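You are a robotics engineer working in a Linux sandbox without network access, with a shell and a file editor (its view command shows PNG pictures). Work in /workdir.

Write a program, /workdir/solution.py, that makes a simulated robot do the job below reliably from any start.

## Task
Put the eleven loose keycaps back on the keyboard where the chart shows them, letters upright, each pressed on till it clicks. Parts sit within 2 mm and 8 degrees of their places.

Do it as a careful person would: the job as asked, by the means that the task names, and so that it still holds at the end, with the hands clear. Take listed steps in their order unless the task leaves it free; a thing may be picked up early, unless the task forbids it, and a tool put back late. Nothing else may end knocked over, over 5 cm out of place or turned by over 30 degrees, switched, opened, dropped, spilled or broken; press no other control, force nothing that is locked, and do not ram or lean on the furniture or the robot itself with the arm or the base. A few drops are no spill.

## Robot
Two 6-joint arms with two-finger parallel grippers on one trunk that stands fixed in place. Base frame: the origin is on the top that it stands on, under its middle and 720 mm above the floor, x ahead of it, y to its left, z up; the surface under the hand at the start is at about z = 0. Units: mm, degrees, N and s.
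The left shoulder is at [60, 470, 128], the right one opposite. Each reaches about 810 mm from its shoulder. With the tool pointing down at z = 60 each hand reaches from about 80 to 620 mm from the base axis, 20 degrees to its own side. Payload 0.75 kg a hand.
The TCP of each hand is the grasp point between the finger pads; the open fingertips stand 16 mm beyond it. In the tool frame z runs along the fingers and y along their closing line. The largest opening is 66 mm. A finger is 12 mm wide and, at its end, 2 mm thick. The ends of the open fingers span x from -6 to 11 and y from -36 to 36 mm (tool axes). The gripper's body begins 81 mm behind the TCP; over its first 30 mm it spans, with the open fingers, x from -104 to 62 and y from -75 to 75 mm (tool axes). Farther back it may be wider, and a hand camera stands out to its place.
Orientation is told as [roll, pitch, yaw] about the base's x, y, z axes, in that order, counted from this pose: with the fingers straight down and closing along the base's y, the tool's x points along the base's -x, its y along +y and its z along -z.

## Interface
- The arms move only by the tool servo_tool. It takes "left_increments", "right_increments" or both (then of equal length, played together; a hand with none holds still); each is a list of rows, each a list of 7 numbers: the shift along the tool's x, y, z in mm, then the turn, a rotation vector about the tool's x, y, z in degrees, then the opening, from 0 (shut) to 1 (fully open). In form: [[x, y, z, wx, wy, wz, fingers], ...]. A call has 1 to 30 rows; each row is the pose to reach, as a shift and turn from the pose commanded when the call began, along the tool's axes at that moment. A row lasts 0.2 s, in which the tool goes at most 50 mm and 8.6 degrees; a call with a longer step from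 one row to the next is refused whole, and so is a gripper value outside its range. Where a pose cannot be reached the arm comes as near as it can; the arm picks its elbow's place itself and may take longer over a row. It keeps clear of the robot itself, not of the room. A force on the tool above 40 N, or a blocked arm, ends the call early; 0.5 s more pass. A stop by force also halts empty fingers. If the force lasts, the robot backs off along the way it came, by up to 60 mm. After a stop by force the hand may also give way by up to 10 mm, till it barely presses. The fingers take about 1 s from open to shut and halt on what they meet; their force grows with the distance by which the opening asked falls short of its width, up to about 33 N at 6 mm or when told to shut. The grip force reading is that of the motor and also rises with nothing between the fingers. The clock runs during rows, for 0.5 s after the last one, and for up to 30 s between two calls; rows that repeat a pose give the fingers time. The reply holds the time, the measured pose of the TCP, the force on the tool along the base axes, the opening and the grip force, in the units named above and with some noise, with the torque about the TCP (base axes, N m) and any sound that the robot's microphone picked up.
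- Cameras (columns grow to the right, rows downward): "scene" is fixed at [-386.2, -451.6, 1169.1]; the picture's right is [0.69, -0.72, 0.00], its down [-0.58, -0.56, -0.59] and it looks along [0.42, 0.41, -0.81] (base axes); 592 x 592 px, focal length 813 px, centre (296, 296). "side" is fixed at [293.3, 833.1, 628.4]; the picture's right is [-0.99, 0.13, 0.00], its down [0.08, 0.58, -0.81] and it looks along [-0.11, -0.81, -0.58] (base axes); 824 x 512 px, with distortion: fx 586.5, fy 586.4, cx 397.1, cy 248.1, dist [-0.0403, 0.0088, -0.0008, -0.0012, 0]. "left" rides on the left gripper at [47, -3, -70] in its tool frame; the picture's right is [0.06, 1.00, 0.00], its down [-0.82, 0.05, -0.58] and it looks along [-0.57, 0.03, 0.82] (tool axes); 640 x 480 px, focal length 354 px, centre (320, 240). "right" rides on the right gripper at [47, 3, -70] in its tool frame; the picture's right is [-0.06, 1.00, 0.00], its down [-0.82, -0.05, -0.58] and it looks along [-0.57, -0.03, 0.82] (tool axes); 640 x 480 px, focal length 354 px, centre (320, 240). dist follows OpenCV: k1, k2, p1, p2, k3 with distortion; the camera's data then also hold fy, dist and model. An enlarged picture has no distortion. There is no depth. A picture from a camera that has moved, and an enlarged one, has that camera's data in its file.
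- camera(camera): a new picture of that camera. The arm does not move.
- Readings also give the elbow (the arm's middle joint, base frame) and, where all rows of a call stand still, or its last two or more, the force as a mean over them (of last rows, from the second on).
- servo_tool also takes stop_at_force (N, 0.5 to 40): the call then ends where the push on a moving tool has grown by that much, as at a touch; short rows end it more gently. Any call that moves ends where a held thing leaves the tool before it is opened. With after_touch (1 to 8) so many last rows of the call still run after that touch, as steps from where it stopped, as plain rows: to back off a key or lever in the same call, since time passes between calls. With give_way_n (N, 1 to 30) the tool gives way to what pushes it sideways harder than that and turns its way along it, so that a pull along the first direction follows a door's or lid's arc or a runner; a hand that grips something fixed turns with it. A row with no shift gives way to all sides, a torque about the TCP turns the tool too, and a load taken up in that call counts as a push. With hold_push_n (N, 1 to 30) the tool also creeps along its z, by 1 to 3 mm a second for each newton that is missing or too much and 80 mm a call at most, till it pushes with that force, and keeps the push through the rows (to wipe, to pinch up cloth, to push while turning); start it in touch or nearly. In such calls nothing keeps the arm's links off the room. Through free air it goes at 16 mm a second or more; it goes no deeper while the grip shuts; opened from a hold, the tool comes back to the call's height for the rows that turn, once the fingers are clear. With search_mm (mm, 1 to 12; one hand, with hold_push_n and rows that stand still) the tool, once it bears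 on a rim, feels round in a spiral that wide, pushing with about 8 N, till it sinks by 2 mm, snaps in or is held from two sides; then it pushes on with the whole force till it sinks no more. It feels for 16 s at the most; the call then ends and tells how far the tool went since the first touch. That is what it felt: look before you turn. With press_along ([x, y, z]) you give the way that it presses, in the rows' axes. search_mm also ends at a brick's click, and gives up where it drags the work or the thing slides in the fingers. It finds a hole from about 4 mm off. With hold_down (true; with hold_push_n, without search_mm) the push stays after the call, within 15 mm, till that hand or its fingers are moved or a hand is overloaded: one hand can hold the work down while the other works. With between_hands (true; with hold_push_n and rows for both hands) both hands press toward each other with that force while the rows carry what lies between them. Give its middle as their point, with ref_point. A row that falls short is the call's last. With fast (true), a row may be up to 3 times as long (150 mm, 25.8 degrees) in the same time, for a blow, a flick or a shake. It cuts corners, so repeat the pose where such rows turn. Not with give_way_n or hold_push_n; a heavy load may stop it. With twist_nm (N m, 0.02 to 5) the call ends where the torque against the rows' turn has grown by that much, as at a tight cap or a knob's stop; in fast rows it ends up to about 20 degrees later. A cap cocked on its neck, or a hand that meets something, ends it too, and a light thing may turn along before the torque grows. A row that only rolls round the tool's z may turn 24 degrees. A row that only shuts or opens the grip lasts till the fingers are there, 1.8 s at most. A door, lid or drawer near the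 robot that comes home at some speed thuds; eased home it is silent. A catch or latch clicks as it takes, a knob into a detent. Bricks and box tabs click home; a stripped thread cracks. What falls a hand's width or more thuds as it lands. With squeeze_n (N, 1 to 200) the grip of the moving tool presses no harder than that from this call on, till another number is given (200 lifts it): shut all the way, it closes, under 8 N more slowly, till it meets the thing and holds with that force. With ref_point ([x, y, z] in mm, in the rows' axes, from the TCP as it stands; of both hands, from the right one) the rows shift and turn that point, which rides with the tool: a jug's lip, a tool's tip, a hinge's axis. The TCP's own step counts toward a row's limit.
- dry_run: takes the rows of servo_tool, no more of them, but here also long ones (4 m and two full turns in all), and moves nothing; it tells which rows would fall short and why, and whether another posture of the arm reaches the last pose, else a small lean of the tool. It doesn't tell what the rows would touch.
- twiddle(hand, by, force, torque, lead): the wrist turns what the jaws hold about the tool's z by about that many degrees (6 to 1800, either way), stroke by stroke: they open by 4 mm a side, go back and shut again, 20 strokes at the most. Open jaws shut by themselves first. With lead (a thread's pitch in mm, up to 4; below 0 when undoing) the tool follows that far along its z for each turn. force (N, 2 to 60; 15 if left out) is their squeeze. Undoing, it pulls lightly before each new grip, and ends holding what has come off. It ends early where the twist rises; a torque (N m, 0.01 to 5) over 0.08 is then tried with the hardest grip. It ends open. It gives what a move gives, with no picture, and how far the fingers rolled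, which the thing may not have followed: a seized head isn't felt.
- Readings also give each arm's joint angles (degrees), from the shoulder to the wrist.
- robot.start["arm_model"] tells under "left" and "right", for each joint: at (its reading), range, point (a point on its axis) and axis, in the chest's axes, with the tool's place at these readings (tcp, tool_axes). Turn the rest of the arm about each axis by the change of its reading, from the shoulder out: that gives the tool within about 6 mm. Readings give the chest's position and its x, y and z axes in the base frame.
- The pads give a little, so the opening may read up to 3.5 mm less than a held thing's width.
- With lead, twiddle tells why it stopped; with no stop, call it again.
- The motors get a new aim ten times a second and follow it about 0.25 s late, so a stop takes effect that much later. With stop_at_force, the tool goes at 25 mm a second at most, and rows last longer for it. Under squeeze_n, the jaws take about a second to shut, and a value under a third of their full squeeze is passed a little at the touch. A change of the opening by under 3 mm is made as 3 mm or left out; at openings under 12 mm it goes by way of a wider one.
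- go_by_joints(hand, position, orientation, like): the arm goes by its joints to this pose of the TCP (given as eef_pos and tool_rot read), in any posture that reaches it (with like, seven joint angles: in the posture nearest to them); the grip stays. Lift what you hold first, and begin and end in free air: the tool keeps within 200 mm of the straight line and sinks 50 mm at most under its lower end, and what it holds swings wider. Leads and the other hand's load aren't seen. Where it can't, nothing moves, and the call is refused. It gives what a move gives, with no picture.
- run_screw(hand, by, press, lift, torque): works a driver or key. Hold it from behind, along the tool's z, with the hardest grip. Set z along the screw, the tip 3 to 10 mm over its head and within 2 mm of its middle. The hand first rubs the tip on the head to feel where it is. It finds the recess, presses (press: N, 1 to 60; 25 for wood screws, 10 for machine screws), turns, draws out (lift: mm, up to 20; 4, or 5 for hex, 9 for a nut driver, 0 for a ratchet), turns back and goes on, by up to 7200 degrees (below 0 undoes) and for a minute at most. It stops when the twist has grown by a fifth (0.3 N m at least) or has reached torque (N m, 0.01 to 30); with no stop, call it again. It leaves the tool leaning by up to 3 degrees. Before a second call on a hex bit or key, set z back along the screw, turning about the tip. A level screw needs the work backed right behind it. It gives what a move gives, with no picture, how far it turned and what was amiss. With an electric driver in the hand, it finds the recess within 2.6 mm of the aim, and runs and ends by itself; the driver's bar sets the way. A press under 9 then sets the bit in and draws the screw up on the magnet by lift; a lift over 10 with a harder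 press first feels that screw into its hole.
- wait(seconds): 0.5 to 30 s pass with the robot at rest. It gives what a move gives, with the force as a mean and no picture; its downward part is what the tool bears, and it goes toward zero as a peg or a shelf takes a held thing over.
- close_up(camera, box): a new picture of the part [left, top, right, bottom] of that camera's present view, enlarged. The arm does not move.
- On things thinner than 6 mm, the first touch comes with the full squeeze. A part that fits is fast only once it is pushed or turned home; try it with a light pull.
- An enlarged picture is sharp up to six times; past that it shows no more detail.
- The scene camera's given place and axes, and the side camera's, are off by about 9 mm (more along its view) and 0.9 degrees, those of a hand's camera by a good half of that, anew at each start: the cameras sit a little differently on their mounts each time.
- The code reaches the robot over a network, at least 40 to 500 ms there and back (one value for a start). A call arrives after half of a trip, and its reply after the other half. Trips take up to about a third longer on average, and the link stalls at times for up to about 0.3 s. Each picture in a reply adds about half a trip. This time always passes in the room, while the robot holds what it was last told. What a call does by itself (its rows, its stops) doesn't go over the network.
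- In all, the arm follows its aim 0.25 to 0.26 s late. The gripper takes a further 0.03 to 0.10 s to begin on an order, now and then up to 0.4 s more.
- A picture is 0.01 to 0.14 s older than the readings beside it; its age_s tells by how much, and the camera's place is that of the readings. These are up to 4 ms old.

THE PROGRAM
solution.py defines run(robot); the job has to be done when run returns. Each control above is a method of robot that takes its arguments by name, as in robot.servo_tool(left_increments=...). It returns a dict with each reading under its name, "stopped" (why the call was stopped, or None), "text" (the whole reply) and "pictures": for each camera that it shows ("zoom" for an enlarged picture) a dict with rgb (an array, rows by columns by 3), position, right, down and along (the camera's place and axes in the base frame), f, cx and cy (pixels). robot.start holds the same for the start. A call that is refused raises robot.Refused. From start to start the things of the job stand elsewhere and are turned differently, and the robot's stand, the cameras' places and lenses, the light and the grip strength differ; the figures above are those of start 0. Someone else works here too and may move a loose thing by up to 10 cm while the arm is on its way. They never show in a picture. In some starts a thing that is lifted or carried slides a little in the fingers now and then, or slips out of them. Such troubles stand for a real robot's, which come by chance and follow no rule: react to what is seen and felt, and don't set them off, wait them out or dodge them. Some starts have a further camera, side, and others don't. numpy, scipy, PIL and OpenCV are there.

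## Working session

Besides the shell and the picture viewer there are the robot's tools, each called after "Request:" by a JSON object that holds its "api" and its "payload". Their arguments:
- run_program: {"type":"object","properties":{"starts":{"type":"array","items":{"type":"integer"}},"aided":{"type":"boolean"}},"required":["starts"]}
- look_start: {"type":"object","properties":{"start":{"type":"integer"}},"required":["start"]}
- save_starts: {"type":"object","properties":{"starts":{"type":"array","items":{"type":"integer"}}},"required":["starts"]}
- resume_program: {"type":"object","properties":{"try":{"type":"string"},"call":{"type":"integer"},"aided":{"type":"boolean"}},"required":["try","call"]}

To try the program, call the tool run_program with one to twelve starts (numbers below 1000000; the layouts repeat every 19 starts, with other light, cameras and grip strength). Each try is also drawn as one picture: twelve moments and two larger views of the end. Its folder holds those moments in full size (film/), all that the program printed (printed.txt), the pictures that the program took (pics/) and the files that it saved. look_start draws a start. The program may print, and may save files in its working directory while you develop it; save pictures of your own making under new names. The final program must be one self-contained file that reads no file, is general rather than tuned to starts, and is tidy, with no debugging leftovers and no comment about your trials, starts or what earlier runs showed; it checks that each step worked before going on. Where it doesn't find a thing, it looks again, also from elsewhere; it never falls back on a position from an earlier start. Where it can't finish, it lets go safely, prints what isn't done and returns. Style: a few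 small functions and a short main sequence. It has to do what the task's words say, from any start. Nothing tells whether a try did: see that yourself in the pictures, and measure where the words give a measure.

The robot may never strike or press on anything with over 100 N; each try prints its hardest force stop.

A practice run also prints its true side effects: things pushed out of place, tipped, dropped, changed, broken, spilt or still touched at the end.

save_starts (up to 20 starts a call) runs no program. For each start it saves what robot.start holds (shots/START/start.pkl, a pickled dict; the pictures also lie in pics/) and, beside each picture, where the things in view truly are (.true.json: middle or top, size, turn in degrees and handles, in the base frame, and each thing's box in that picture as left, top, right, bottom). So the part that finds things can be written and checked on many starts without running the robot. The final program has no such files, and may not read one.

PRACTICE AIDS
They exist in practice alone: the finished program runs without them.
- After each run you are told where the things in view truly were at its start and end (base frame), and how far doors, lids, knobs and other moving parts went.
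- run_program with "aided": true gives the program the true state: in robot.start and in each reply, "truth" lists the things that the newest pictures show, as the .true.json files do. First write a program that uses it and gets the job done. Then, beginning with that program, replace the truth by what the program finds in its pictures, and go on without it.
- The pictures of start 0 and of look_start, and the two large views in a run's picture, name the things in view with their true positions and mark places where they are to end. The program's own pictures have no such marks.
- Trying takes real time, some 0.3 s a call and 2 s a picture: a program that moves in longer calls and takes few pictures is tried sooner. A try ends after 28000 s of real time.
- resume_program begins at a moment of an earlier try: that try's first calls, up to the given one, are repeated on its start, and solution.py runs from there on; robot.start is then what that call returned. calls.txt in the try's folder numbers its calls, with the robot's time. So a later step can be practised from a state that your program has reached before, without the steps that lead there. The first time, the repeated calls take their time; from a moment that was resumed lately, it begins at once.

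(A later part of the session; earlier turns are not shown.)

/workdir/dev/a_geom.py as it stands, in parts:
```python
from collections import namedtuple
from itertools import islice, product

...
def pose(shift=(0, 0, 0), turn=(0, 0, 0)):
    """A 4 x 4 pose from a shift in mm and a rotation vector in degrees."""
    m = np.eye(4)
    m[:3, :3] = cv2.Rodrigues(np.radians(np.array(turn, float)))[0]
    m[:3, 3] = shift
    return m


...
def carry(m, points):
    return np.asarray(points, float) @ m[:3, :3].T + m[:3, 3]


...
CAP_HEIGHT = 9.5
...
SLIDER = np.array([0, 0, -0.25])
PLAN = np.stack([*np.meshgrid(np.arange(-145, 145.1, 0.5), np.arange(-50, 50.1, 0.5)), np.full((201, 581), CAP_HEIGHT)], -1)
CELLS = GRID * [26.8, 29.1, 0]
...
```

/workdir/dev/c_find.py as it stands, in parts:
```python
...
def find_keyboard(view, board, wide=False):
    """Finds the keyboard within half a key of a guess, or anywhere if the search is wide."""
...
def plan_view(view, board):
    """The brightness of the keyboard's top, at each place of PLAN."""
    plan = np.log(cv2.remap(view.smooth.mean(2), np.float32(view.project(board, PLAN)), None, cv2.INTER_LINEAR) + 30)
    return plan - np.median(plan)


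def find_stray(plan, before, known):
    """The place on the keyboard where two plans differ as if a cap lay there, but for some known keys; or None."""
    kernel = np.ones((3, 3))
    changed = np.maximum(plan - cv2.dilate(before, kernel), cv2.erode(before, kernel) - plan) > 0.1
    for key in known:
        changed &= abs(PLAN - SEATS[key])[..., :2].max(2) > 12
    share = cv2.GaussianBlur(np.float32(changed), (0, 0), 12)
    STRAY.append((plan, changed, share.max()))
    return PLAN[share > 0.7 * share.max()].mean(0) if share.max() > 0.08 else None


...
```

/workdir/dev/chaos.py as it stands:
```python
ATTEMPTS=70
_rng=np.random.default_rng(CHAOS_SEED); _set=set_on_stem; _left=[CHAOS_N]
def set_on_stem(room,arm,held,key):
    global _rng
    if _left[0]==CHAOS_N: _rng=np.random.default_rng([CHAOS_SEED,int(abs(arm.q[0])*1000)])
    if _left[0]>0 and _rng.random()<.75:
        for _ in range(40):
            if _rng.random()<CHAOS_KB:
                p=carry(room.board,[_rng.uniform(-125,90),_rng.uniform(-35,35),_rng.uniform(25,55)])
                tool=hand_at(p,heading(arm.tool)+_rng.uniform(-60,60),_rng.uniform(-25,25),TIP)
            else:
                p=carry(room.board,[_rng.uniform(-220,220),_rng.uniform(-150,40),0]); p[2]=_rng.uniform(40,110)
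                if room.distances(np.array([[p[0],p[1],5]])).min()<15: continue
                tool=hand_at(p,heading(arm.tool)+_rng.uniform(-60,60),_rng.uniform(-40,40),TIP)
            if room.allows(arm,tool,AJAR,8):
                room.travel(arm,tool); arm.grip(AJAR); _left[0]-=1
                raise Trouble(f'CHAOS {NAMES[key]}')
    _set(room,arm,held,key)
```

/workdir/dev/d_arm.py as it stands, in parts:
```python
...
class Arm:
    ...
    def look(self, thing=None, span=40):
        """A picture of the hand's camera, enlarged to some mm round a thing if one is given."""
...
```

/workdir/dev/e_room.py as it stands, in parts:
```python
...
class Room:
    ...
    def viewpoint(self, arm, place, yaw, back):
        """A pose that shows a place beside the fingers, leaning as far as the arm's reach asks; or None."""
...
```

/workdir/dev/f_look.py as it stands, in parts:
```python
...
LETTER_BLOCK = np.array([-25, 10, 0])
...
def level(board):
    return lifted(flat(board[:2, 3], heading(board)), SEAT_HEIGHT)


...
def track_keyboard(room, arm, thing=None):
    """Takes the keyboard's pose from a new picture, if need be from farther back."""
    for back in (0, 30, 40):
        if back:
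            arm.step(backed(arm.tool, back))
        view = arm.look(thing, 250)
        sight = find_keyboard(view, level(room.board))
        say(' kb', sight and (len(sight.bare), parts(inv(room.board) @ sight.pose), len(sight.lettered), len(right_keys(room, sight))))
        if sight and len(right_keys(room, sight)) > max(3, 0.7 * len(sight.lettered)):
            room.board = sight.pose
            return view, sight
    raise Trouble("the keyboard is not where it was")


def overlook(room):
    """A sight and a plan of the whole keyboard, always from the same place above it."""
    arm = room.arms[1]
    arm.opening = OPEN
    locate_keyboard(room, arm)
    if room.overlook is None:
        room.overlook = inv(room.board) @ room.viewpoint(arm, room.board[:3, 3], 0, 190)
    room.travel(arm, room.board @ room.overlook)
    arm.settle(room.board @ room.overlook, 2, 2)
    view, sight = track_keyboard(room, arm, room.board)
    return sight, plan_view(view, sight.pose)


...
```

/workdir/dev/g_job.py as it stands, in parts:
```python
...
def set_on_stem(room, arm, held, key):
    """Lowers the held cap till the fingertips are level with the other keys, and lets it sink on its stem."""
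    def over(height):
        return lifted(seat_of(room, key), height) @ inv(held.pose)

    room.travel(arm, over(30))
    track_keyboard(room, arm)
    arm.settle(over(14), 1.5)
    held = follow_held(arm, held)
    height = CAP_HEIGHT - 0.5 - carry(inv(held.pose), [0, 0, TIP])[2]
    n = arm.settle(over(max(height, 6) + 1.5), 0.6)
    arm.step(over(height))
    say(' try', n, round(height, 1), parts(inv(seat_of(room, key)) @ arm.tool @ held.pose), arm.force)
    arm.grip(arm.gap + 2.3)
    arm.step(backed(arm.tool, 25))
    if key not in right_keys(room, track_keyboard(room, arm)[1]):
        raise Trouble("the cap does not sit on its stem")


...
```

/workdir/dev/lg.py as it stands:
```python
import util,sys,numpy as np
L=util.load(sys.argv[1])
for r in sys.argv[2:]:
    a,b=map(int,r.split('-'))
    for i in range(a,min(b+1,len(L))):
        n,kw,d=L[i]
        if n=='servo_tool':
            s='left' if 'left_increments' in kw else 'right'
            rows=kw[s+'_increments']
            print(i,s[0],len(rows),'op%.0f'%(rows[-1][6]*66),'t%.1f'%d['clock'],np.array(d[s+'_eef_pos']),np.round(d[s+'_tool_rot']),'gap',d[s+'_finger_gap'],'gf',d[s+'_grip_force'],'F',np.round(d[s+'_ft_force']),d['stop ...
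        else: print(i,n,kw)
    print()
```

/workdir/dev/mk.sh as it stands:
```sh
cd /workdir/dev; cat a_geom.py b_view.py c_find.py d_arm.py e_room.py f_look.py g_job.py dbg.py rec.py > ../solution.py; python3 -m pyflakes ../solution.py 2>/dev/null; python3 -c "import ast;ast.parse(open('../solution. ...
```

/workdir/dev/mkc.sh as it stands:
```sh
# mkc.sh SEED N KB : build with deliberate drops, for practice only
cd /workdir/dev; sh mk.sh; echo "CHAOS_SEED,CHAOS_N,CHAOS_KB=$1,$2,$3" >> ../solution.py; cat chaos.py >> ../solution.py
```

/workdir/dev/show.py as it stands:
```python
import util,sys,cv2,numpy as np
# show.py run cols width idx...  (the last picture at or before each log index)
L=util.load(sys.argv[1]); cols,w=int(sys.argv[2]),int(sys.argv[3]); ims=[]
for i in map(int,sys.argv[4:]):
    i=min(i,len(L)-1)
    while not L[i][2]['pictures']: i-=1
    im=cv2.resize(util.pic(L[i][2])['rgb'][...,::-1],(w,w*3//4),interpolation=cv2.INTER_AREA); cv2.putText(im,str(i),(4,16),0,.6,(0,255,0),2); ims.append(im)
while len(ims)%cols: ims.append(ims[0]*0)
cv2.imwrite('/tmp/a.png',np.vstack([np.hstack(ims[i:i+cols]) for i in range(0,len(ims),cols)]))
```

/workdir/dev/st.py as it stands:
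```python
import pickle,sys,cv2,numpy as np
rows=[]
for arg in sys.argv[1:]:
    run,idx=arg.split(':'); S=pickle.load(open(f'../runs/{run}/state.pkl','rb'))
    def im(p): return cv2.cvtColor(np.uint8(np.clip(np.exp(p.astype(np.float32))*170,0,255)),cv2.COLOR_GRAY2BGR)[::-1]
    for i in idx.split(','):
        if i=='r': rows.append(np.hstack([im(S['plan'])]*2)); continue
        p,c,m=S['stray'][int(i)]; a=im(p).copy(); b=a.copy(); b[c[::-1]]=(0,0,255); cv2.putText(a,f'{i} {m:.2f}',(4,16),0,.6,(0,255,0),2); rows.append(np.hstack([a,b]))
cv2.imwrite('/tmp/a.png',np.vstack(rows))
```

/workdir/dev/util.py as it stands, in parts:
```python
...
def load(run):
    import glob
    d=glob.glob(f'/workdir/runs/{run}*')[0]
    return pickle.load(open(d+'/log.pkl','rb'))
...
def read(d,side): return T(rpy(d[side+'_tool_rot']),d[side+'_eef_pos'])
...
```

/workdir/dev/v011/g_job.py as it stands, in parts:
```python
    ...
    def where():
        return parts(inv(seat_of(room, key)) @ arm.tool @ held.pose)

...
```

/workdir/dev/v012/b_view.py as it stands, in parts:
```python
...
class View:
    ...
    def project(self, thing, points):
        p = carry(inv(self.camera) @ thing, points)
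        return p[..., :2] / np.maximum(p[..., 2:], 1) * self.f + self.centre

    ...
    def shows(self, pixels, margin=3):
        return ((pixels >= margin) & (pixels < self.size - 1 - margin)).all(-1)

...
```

View /tmp/a.png

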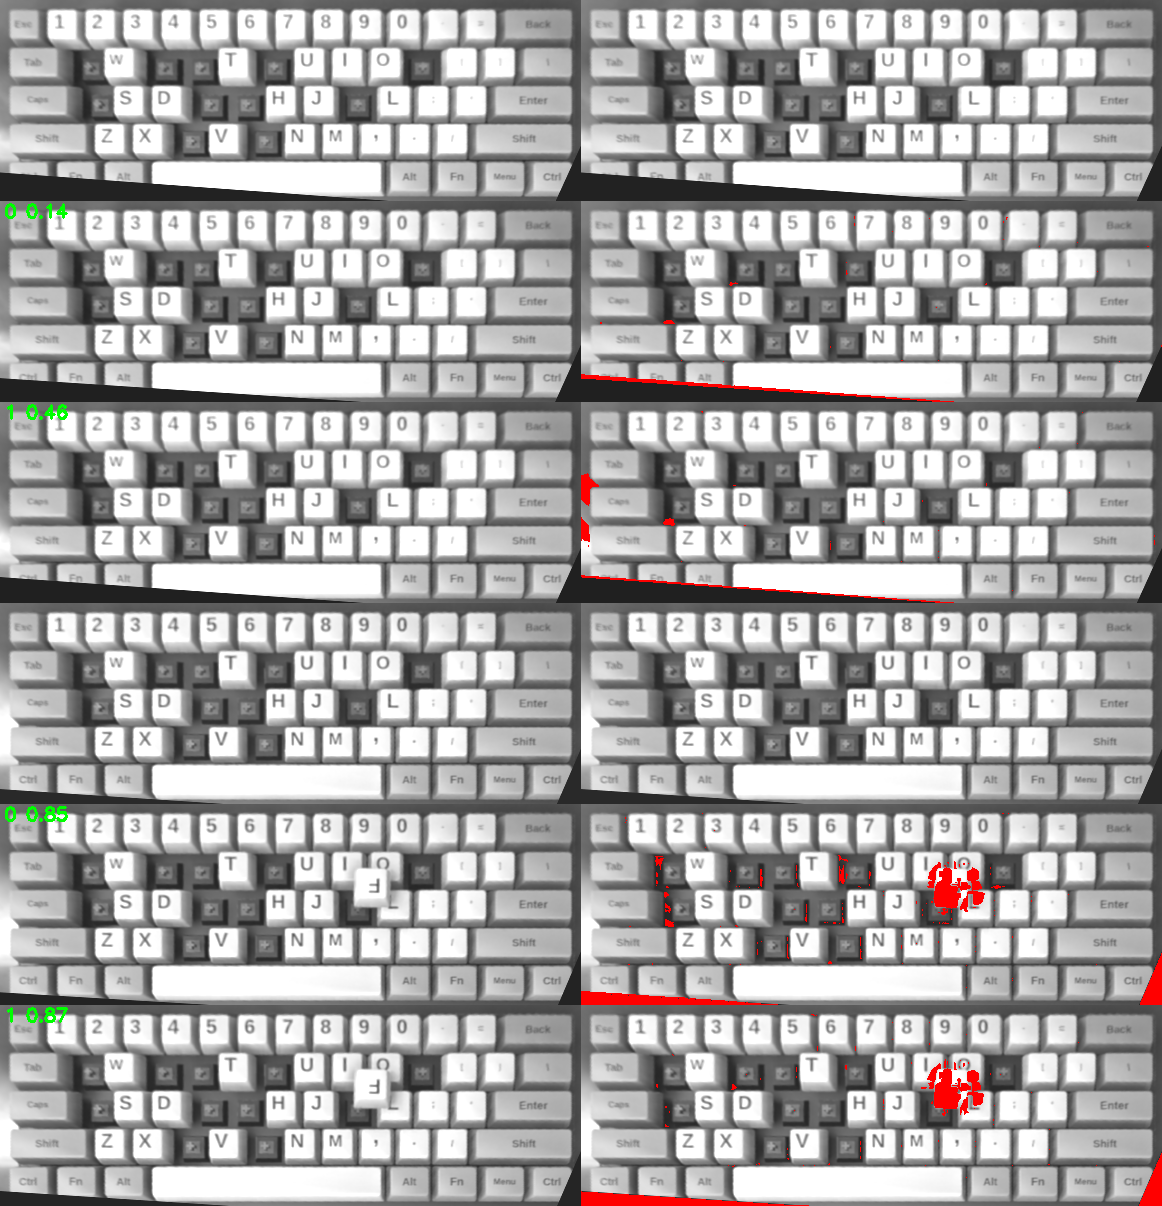

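```bash
cd /workdir/dev; python3 - <<'E'
def sub(f,a,b):
    s=open(f).read(); assert s.count(a)==1,(f,a,s.count(a)); open(f,'w').write(s.replace(a,b))
sub('a_geom.py','PLAN = np.stack([*np.meshgrid(np.arange(-145, 145.1, 0.5), np.arange(-50, 50.1, 0.5)), np.full((201, 581), CAP_HEIGHT)], -1)',
'''PLAN = np.stack(np.broadcast_arrays(np.arange(-138, 138, 0.5), np.arange(-44, 44, 0.5)[:, None], CAP_HEIGHT), -1)''')
sub('a_geom.py','from itertools','from contextlib import suppress\nfrom itertools')
sub('c_find.py','''    plan = np.log(cv2.remap(view.smooth.mean(2), np.float32(view.project(board, PLAN)), None, cv2.INTER_LINEAR) + 30)
    return plan - np.median(plan)''','''    pixels = np.float32(view.project(board, PLAN))
    plan = np.log(cv2.remap(view.smooth.mean(2), pixels, None, cv2.INTER_LINEAR) + 30)
    return np.where(view.shows(pixels), plan - np.median(plan), np.nan)''')
sub('c_find.py','''    kernel = np.ones((3, 3))
    changed = np.maximum(plan - cv2.dilate(before, kernel), cv2.erode(before, kernel) - plan) > 0.1
''','''    near = [np.roll(before, shift, (0, 1)) for shift in product((-1, 0, 1), repeat=2)]
    changed = np.maximum(plan - np.max(near, 0), np.min(near, 0) - plan) > 0.1
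''')
sub('c_find.py','''    return PLAN[share > 0.7 * share.max()].mean(0) if share.max() > 0.08 else None''','''    peak = PLAN[np.unravel_index(share.argmax(), share.shape)]
    return PLAN[changed & (norm(PLAN - peak, axis=2) < 17)].mean(0) if share.max() > 0.12 else None''')
sub('f_look.py','view = arm.look(thing, 250)\n        sight = find_keyboard(view, level(room.board))','sight = find_keyboard(arm.look(thing, 170), level(room.board))')
sub('f_look.py','''            room.board = sight.pose
            return view, sight''','''            room.board = sight.pose
            return sight''')
sub('f_look.py','room.viewpoint(arm, room.board[:3, 3], 0, 190)','room.viewpoint(arm, carry(room.board, [0, -20, 0]), 0, 215)')
sub('f_look.py','''    view, sight = track_keyboard(room, arm, room.board)
    return sight, plan_view(view, sight.pose)''','''    sight = track_keyboard(room, arm, room.board @ pose(LETTER_BLOCK))
    return sight, plan_view(arm.look(), sight.pose)''')
sub('g_job.py','track_keyboard(room, arm)[1])','track_keyboard(room, arm))')
sub('g_job.py','''            track_keyboard(room, arm)
            return arm, hand''','''            with suppress(Trouble):
                track_keyboard(room, arm)
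            return arm, hand''')
E
sed -i 's/np.exp(p.astype(np.float32))/np.exp(np.nan_to_num(p.astype(np.float32),nan=-3))/' st.py
sed -i 's/^ATTEMPTS=70/ATTEMPTS=50/' chaos.py; sh mkc.sh 1 7 0.6
```

```text
(no output)
```

Request:
{"api": "run_program", "payload": {"starts": [27,23], "aided": true}}

```text
start 27: the program ran to its end; ended at 1455 s after 932 calls; force stops 0; side effects: none; picture: runs/016_start27/film.png
truly, at the start (base frame, mm): keycap middle [203.0, -239.0, 5.0], turned -40.0 degrees; keycap middle [420.0, 359.0, 5.0], turned -40.0 degrees; keycap middle [110.0, 344.0, 5.0], turned 72.0 degrees; keycap middle [252.0, -157.0, 5.0], turned -116.0 degrees; keycap middle [333.0, -158.0, 5.0], turned -38.0 degrees; keycap middle [333.0, 263.0, 5.0], turned -134.0 degrees; keycap middle [146.0, -327.0, 5.0], turned -103.0 degrees; keycap middle [200.0, 300.0, 5.0], turned -64.0 degrees; keycap middle [63.0, 129.0, 5.0], turned 144.0 degrees; keycap middle [307.0, -204.0, 5.0], turned 90.0 degrees; keycap middle [78.0, -35.0, 5.0], turned -130.0 degrees; keyboard middle [242.0, 40.0, 16.0], turned -90.0 degrees; layout chart middle [484.0, 51.0, 89.0], turned -81.0 degrees
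truly, at the end (base frame, mm): keycap middle [203.0, -239.0, 5.0], turned -40.0 degrees; keycap middle [420.0, 359.0, 5.0], turned -40.0 degrees; keycap middle [110.0, 344.0, 5.0], turned 72.0 degrees; keycap middle [252.0, -157.0, 5.0], turned -116.0 degrees; keycap middle [333.0, -158.0, 5.0], turned -38.0 degrees; keycap middle [333.0, 263.0, 5.0], turned -134.0 degrees; keycap middle [243.0, 83.0, 27.0], turned -89.0 degrees; keycap middle [200.0, 300.0, 5.0], turned -64.0 degrees; keycap middle [63.0, 129.0, 5.0], turned 144.0 degrees; keycap middle [307.0, -204.0, 5.0], turned 90.0 degrees; keycap middle [78.0, -35.0, 5.0], turned -130.0 degrees; layout chart middle [484.0, 51.0, 89.0], turned -81.0 degrees; keyboard middle [243.0, 40.0, 16.0], turned -90.0 degrees

start 23: the simulator could not run this start; take another
```

```bash
cd /workdir/dev; ls ../runs/016*; head -60 ../runs/016_start27/out.txt | tail -56| cut -c1-170 | sed "s/'//g"
```

```text
../runs/016_start23:
log.pkl
out.txt
pics
printed.txt
solution.py
state.pkl

../runs/016_start27:
calls.txt
film
film.png
log.pkl
out.txt
pics
printed.txt
solution.py
state.pkl
kb (11, array([-0.06, 0.21, 0.42, -0.02, 0.11, -0.23]), 25, 23)
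spots 11 11 621
cap F [138.36 -326.78 0.46 -102.88] [1. 0.84]
relay right [-15. -22. -69.] [120. 0. 0. 0. 0. -90.]
down True [-0.45 0.76 1.33] [-1.6 -4.1 8.2]
cap F [118.68 -0.95 2.08 -72.09] [1. 0.84]
direct left 90
down True [0.09 0.5 1.07] [-0.5 3.4 1.1]
held [-0.04 -0.3 0.29 0.03] 16.7
TROUBLE CHAOS F 120 [219. 152. 89.] 27.5
kb (11, array([0.08, -0.58, 0.19, -0.08, 0.05, 0. ]), 25, 23)
check 23 [B, Q, E, R, Y, P, A, F, G, K, C] [B, Q, E, R, Y, P, A, F, G, K, C] [-112.55 -24.68 9.5 ] 0.74383134 127
kb (2, array([0.28, 0.14, -0.5 , 0.48, -0.13, -0.05]), 4, 2)
kb None
kb None
down True [0.23 0.39 -0.78] [-0.2 -0.8 1.5]
lift_off [-112.55 -24.68 9.5 ] 17.3
TROUBLE a cap lay astray on the keyboard 146 [119. 178. 45.] 27.5
kb (11, array([-0.05, -0.06, 0.12, 0.01, 0.04, -0.01]), 25, 23)
check 23 [B, Q, E, R, Y, P, A, F, G, K, C] [B, Q, E, R, Y, P, A, F, G, K, C] [113.54 41.29 9.5 ] 0.41099864 154
kb None
kb None
kb None
down True [-0.63 -0.36 -0.44] [0.5 0.1 2.1]
TROUBLE stopped in row 2 (right hand): the held thing left the tool; the commanded pose is now the measured one 165 [276. -76. 56.] 0.0
kb (11, array([-0.29, -0.32, 0.58, 0.01, 0.13, -0.03]), 25, 23)
check 23 [B, Q, E, R, Y, P, A, F, G, K, C] [B, Q, E, R, Y, P, A, F, G, K, C] [115.27 41.05 9.5 ] 0.30088115 172
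kb (1, array([0.75, -0.15, -0.48, -0.1 , -0.01, 0.02]), 5, 5)
down True [-0.2 -0.55 0.96] [-2.9 -5.1 -0.4]
lift_off [115.27 41.05 9.5 ] 0.0
TROUBLE a cap lay astray on the keyboard 182 [276. -75. 76.] 0.0
kb (11, array([-0.06, -0.36, -0.05, -0.04, 0.04, 0.01]), 25, 23)
check 23 [B, Q, E, R, Y, P, A, F, G, K, C] [B, Q, E, R, Y, P, A, F, G, K, C] [114.87 41.09 9.5 ] 0.331068 188
kb (0, array([0.32, 0.5 , 0.36, 0.12, -0.34, 0.08]), 10, 9)
down True [0.48 -0.7 0.25] [-0.9 0.3 1.8]
lift_off [114.87 41.09 9.5 ] 0.0
TROUBLE a cap lay astray on the keyboard 195 [278. -78. 76.] 0.0
kb (11, array([0.05, -0.02, 0.13, -0.01, 0.03, 0. ]), 25, 23)
check 23 [B, Q, E, R, Y, P, A, F, G, K, C] [B, Q, E, R, Y, P, A, F, G, K, C] [114.19 41.2 9.5 ] 0.3768942 201
kb (0, array([-0.17, 0.26, -0.52, 0.42, 0.05, -0.32]), 19, 12)
kb (0, array([-0.7 , -0.04, -0.53, -0.15, 0.31, -0.19]), 14, 12)
down True [-0.61 0.88 0.05] [-1.3 -3.4 2.7]
TROUBLE stopped in row 2 (right hand): the held thing left the tool; the commanded pose is now the measured one 212 [273. -75. 56.] 0.0
kb (11, array([-0.07, 0.23, 0.18, -0.01, 0.1 , -0.01]), 25, 23)
check 23 [B, Q, E, R, Y, P, A, F, G, K, C] [B, Q, E, R, Y, P, A, F, G, K, C] [116.09 41.04 9.5 ] 0.26316512 219
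kb None
kb None
kb None
down True [0.04 -0.38 0.2 ] [0.5 1.1 1.9]
TROUBLE stopped in row 2 (right hand): the held thing left the tool; the commanded pose is now the measured one 231 [275. -77. 57.] 0.0
kb (11, array([-0.63, -0.48, 0.23, -0.08, 0.13, 0.04]), 25, 23)
check 23 [B, Q, E, R, Y, P, A, F, G, K, C] [B, Q, E, R, Y, P, A, F, G, K, C] [-127.19 9.7 9.5 ] 0.34897363 238
kb (4, array([0.61, 0.09, -0.44, 0.08, -0.31, -0.23]), 7, 6)
down True [0.06 -0.48 0.47] [0.7 -0.5 1.9]
TROUBLE stopped in row 1 (left hand): the held thing left the tool; the commanded pose is now the measured one 245 [245. 168. 48.] 4.1
kb (11, array([0.18, -0.26, -0. , -0. , 0.02, 0.01]), 25, 23)
```

```bash
cd /workdir/dev; python3 st.py 016_start27:r,0,1,2,7 016_start23:r,0; head -40 ../runs/016_start23/out.txt | tail -36| cut -c1-170 | sed "s/'//g; s/\[B, Q.*C\]//"; wc -l ../runs/016_start23/out.txt; tail -3 ../runs/016_start23/out.txt | cut -c1-600; cat ../runs/016_start23/printed.txt | tail; ls -la ../runs/016_start23/ ../runs/016_start27; df -h /workdir | tail -1
```

```text
kb (11, array([-0.17, 0.33, 0.29, -0.07, 0.09, -0.01]), 25, 25)
spots 11 11 570
cap F [134.55 -311.56 -0.34 -135.65] [0.99 0.86]
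relay right [-23. 0. 178.] [70. 100. 0. 0. 0. 180.]
down True [-0.02 -0.3 0.88] [2.1 1.2 0.7]
cap F [69.61 99.86 1.71 179.85] [0.99 0.85]
direct right -90
down True [0.69 -0.43 -0.82] [0.3 1.6 2.6]
held [-0.01 -1.33 1.45 0.24] 16.9
TROUBLE CHAOS F 105 [174. 6. 72.] 28.1
kb (11, array([0.07, -0.02, 0.14, -0.08, 0.11, 0.03]), 24, 24)
check 24  [21.38 -27.02 9.5 ] 0.49465063 111
kb (4, array([-0.22, -0.15, -0.19, 0.13, -0.05, -0.02]), 16, 15)
down True [0.09 -0.58 0.24] [0.4 0.8 1.7]
lift_off [21.38 -27.02 9.5 ] 24.1
TROUBLE a cap lay astray on the keyboard 127 [69. 98. 44.] 28.1
kb (11, array([-0.08, 0.26, 0.26, -0.08, 0.1 , -0.01]), 25, 25)
check 25  None 0.011138275 134
spots 11 11 570
cap F [68.38 98.4 1.65 -120.8 ] [0.99 0.85]
direct left 180
TROUBLE the cap is not where it was 140 [68. 98. 50.] 28.1
kb (11, array([-0.33, 0.08, 0.43, -0.09, 0.08, -0.02]), 25, 25)
check 25  None 0.053923402 148
spots 11 11 570
cap C [260.95 -291.66 0.02 67.43] [1. 0.88]
direct right 90
down True [-0.74 -0. 0.99] [-0.8 -1.3 2.2]
held [0.01 0.4 1.88 -0.17] 17.1
kb (2, array([-0.44, 0.06, -0.01, 0.07, -0.33, -0.14]), 7, 7)
hold 0.98 0.0 17.1
try True 8.2 [-0.28 0.75 8.41 0.16 -0.21 0.13] [-0.3 -3.2 0.7]
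kb (4, array([0.28, 0.04, 0.07, -0.04, 0.28, 0.15]), 11, 11)
press C [0.42 -0.55 0.64] [-1.7 -6.7 7. ] 1
cap Q [65.33 -183.44 0.2 -27.55] [0.99 0.61]
TROUBLE no hand can take the cap at [65. -183.] 184 [76. -180. 114.] 66.1
507 ../runs/016_start23/out.txt
TROUBLE the keyboard was not found 272 [191. 411. 230.] 28.1
LEFT ['Q', 'E', 'R', 'Y', 'P', 'A', 'F', 'G', 'K', 'B']
Traceback (most recent call last): File "solution.py", line 1259, in run try: body(robot) ~~~~^^^^^^^ File "solution.py", line 1233, in body room.park(arm) ~~~~~~~~~^^^^^ File "solution.py", line 799, in park self.travel(arm, hand_at([310, 400 * arm.sign, 235])) ~~~~~~~~~~~^^^^^^^^^^^^^^^^^^^^^^^^^^^^^^^^^^^^^^^^^^ File "solution.py", line 785, in travel raise Trouble(f"the {arm.side} hand has no clear way to {goal[:3, 3].round()}") <run_path>.Trouble: the left hand has no clear way to [310. 400. 235.]
FAILED
../runs/016_start23/:
total 34548
drwxr-xr-x  4 agent agent     4096 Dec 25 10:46 .
drwxr-xr-x 38 agent agent     4096 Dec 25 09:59 ..
drwxr-xr-x  2 agent agent    20480 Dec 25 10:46 .link
-rw-r--r--  1 agent agent 33007326 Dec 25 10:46 log.pkl
-rw-r--r--  1 agent agent    34947 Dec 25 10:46 out.txt
drwxr-xr-x  2 agent agent     4096 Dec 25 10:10 pics
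-rw-r--r--  1 agent agent        7 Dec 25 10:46 printed.txt
-rw-r--r--  1 agent agent    60815 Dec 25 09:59 solution.py
-rw-r--r--  1 agent agent  2223427 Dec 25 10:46 state.pkl

../runs/016_start27:
total 130424
drwxr-xr-x  4 agent agent      4096 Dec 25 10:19 .
drwxr-xr-x 38 agent agent      4096 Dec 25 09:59 ..
-rw-r--r--  1 agent agent     20645 Jan  1  1970 calls.txt
drwxr-xr-x  2 agent agent      4096 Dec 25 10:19 film
-rw-r--r--  1 agent agent   1156946 Jan  1  1970 film.png
-rw-r--r--  1 agent agent 117777110 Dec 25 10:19 log.pkl
-rw-r--r--  1 agent agent     21439 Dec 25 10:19 out.txt
drwxr-xr-x  2 agent agent     20480 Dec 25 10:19 pics
-rw-r--r--  1 agent agent         0 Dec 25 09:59 printed.txt
-rw-r--r--  1 agent agent     60815 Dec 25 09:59 solution.py
-rw-r--r--  1 agent agent  14464408 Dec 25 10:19 state.pkl
/dev/vda        252G  4.6G   77G   6% /
```

View /tmp/a.png

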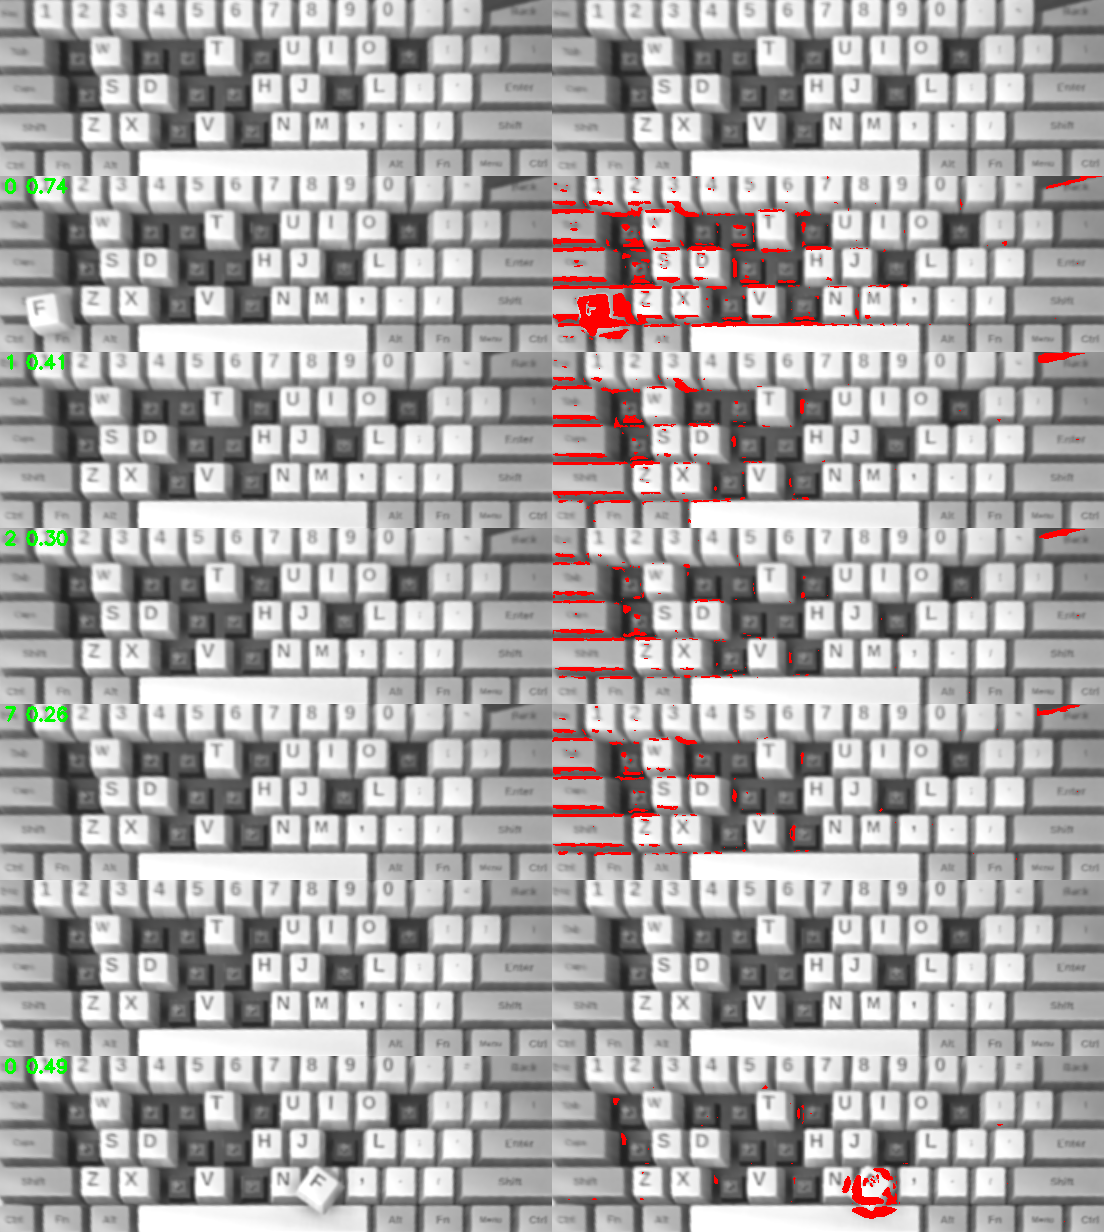

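```bash
cd /workdir/dev; sed -n 40,85p ../runs/016_start23/out.txt | cut -c1-150 | sed "s/'//g; s/\[B, Q.*C\]//" | uniq -w 45; python3 lg.py 016_start27 161-164 241-244 | cut -c1-130;  python3 lg.py 016_start23 134-140 266-272 | cut -c1-150
```

```text
TROUBLE no hand can take the cap at [65. -183.] 184 [76. -180. 114.] 66.1
kb (10, array([-0.09, -0.22, -0.02, -0.06, 0.11, 0.02]), 26, 26)
check 26 [B, Q, E, R, Y, P, A, F, G, K] [B, Q, E, R, Y, P, A, F, G, K] None 0.056131087 190
spots 10 10 570
cap B [46.68 -135.86 0.11 -77.08] [0.99 0.82]
direct right 90
down True [-0.42 0.33 -0.2 ] [-0.2 1. 1.7]
held [0.03 -0.29 0.73 -0. ] 16.9
TROUBLE CHAOS B 205 [204. -8. 76.] 27.9
kb (10, array([-0.01, -0.28, 0.2 , -0.05, 0.1 , 0. ]), 25, 25)
check 25 [B, Q, E, R, Y, P, A, F, G, K] [B, Q, E, R, Y, P, A, F, G, K] [42.88 16.9 9.5 ] 0.4581032 211
kb (2, array([-0.18, 0.28, -0.39, -0.18, -0.58, -0. ]), 10, 9)
down True [0.69 0.55 -0.75] [0. 0.9 1.8]
lift_off [42.88 16.9 9.5 ] 8.8
TROUBLE a cap lay astray on the keyboard 226 [196. -176. 44.] 27.9
kb (10, array([-0.1 , 0.12, 0.11, -0.09, 0.07, -0.03]), 26, 26)
check 26 [B, Q, E, R, Y, P, A, F, G, K] [B, Q, E, R, Y, P, A, F, G, K] None 0.03989793 233
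spots 10 10 570
tipped [195. -175.] (array([197.98, -180.68, 0.54, -0.23]), True) 0.99 235
tipped [195. -175.] (array([198.24, -180.35, 0.25, -0.17]), True) 0.99 237
relay right [0. 0. 0.] [70. 100. 0. 0. 0. 90.]
down True [0.43 0.45 -0.38] [0.3 0.7 1.4]
tipped [70. 100.] (array([69.24, 100.2 , 3.72, 89.45]), True) 0.92 255
tipped [70. 100.] (array([69.08, 100.42, 2.35, 89.27]), True) 1.0 257
relay left [62. -0. 169.] [79. 150. 6. 0. -72. 0.]
TROUBLE the left hand fell short 272 [191. 411. 230.] 28.1
TROUBLE (visit) the left hand has no clear way to [310. 400. 235.] 272
TROUBLE the keyboard was not found 272 [191. 411. 230.] 28.1
TROUBLE (visit) the left hand has no clear way to [310. 400. 235.] 272
161 r 1 op36 t297.4 [280.  -68.9  72.3] [  1.   2. -91.] gap 36.7 gf 0.1 F [1. 0. 2.]   
162 r 3 op36 t298.6 [279.5 -70.5  49.9] [  1.   2. -91.] gap 36.7 gf 0.0 F [0. 0. 2.]   
163 r 1 op0 t301.0 [276.4 -68.7  47.3] [  1.   2. -91.] gap 14.6 gf 10.1 F [-0.  1.  5.]   {'squeeze_n': 8}
164 r 2 op0 t302.6 [278.9 -72.1  56.5] [  1.   2. -91.] gap 0.0 gf 0.0 F [-0. -0.  1.] stopped in row 2 (right hand): the held thi

241 l 4 op36 t414.2 [252.  160.   71.7] [-1. -1.  0.] gap 35.4 gf 0.0 F [0. 0. 2.]   
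242 l 2 op36 t415.2 [251.  161.1  70.6] [-2. -1. -0.] gap 35.4 gf 0.1 F [ 4. -6. -0.]   
243 l 3 op36 t416.4 [252.4 161.1  49.1] [-2. -1. -0.] gap 35.4 gf 0.0 F [ 1. -0.  2.]   
244 l 1 op0 t418.9 [252.7 162.5  48.8] [-1. -1.  0.] gap 4.1 gf 0.0 F [ 1. -0.  1.] stopped in row 1 (left hand): the held thing l

134 r 18 op66 t274.9 [ 320.7 -390.9  236.1] [ 3. -1. -2.] gap 66.1 gf 0.1 F [4. 2. 1.]   
135 l 15 op66 t278.7 [ 86.1 118.5 119.1] [-11.  -2.   0.] gap 66.1 gf 0.2 F [ 0. -1.  3.]   
136 close_up {'camera': 'left', 'box': [228, 7, 415, 147]}
137 l 10 op28 t282.3 [ 76.6 103.6  57.6] [-1. -0. 59.] gap 28.1 gf 0.0 F [ 0.  4. -0.]   
138 l 1 op28 t283.3 [ 74.9 100.8  50.5] [-1. -0. 60.] gap 28.1 gf 0.0 F [ 0.  4. -0.]   
139 close_up {'camera': 'left', 'box': [209, 67, 413, 220]}
140 l 3 op28 t285.1 [ 74.5 101.1  68.9] [-1. -0. 60.] gap 28.1 gf 0.1 F [-0.  1. -3.]   

266 l 27 op28 t562.1 [107.3 155.6  30.6] [ 11. -31. -90.] gap 28.1 gf 0.1 F [-0. -2. -2.]   
267 l 11 op28 t565.0 [137.8 186.2  24.7] [ 20. -22. -88.] gap 27.7 gf 0.0 F [-8.  1.  7.]   
268 l 20 op28 t569.9 [209.9 272.6  49.7] [ 42.  -6. -76.] gap 28.1 gf 0.1 F [ 0. -2. -1.]   
269 l 30 op28 t576.8 [224.8 376.8 157.3] [ 78.   7. -53.] gap 28.1 gf 0.0 F [ 0. -3. -3.]   
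270 l 10 op28 t579.5 [209.8 398.7 201.7] [ 90.   7. -44.] gap 28.1 gf 0.0 F [ 1. -1. -3.]   
271 l 30 op28 t581.7 [195.6 408.8 230.4] [ 98.   6. -38.] gap 28.1 gf 0.0 F [ 0. -0. -1.]   
```

```bash
cd /workdir/dev; python3 - <<'E'
import util,numpy as np
L=util.load('016_start23')
for i in range(258,272):
    n,kw,d=L[i]
    if n=='servo_tool' and 'left_increments' in kw: print(i,len(kw['left_increments']),d['left_eef_pos'],np.round(d['left_tool_rot']),np.round(d['left_joint angles']),np.round(d['left_ft_force']),np.round(kw['left_increments'][-1]),d['text'][:160] if 'reach' in d['text'] else '')
    else: print(i,n)
m=L[0][2]['arm_model']['left']; print(m['at'],m['range'],np.round(m['axis'],2),np.round(m['point']))
E
python3 show.py 016_start23 3 400 139 255 257
```

```text
258 30 [76.4, 129.6, 48.9] [  2. -40. -91.] [ 87.  -7.   0. 148.  82.   0. -86.] [-0. -0. -0.] [ 6.  5.  2. -1.  1. -0.  0.] 
259 30 [79.8, 130.3, 45.2] [  3. -39. -91.] [ 87.  -7.   0. 148.  80.  -1. -83.] [0. 2. 0.] [-0.  3.  3. -1. -0. -0.  0.] 
260 30 [75.2, 129.6, 42.9] [  2. -39. -91.] [ 87.  -6.   0. 147.  76.   0. -78.] [-1.  4.  1.] [-1. -4.  3.  1. -0. -0.  0.] 
261 6 [73.9, 129.4, 42.0] [  2. -39. -91.] [ 88.  -6.   0. 147.  76.   0. -78.] [-0.  3.  1.] [ 1. -1.  1.  0.  0. -0.  0.] 
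262 30 [70.5, 129.7, 41.1] [  1. -38. -91.] [ 87.  -6.   0. 147.  74.   1. -77.] [-1.  1.  1.] [ 5. -4. -0.  1.  1.  0.  0.] 
263 30 [70.8, 137.7, 34.7] [  0. -36. -91.] [ 87.  -6.   0. 147.  36.   3. -39.] [0. 0. 1.] [ 9.  1. -0. -0.  3. -0.  0.] 
264 30 [80.2, 144.8, 29.8] [  2. -34. -90.] [ 87.  -6.   0. 148.  -7.   4.   4.] [0. 0. 0.] [ 7.  9. -0. -2.  2. -0.  0.] 
265 8 [84.5, 145.1, 29.5] [  3. -33. -90.] [ 86.  -6.   0. 148. -17.   5.  14.] [-1. -1.  0.] [ 1.  4. -0. -1.  0. -0.  0.] 
266 27 [107.3, 155.6, 30.6] [ 11. -31. -90.] [ 88.  -6.   0. 147. -51.  12.  48.] [-0. -2. -2.] [ 5. 24. -8. -8.  2. -0.  0.] 
267 11 [137.8, 186.2, 24.7] [ 20. -22. -88.] [ 88.  -6.   0. 147. -51.  27.  49.] [-8.  1.  7.] [ 39.  41.  -1. -12.  11.   0.   0.] 
268 20 [209.9, 272.6, 49.7] [ 42.  -6. -76.] [ 86.  -5.   0. 147. -54.  57.  51.] [ 0. -2. -1.] [ 65.  83. -25. -24.  19.  -1.   0.] 
269 30 [224.8, 376.8, 157.3] [ 78.   7. -53.] [ 87.  -6.   0. 147. -54. 101.  52.] [ 0. -3. -3.] [ 85. 109. -60. -34.  26.  -1.   0.] 
270 10 [209.8, 398.7, 201.7] [ 90.   7. -44.] [ 87.  -7.   0. 147. -54. 116.  52.] [ 1. -1. -3.] [ 31.  41.  -7. -11.   9.  -1.   0.] 
271 30 [195.6, 408.8, 230.4] [ 98.   6. -38.] [ 87.  -7.   0. 147. -54. 125.  52.] [ 0. -0. -1.] [ 86. 110. -60. -36.  28.   0.   0.] clock: 581.7
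left_eef_pos: [195.6, 408.8, 230.4]
left_tool_rot: [98.4, 6.4, -38.1]
left_ft_force: [0.0, -0.2, -0.6]
left_wrist_torque: [-0.06, 0.08, -0.08]
left
[63.49, 36.55, 0.0, 37.37, 0.11, 107.16, 63.16] [[-175.0, 175.0], [-104.0, 70.0], [0.0, 0.0], [2.0, 178.0], [-175.0, 175.0], [-105.0, 126.0], [-175.0, 175.0]] [[ 0.    0.   -1.  ]
 [ 0.89  0.45  0.  ]
 [ 0.    0.    0.  ]
 [ 0.89  0.45  0.  ]
 [-0.43  0.86 -0.28]
 [ 0.9   0.45 -0.  ]
 [ 0.01 -0.02  1.  ]] [[ 60. 470. -48.]
 [ 60. 470.   0.]
 [ 60. 470.   0.]
 [161. 267. 206.]
 [247.  95. 261.]
 [290.   9. 289.]
 [289.  11. 184.]]
```

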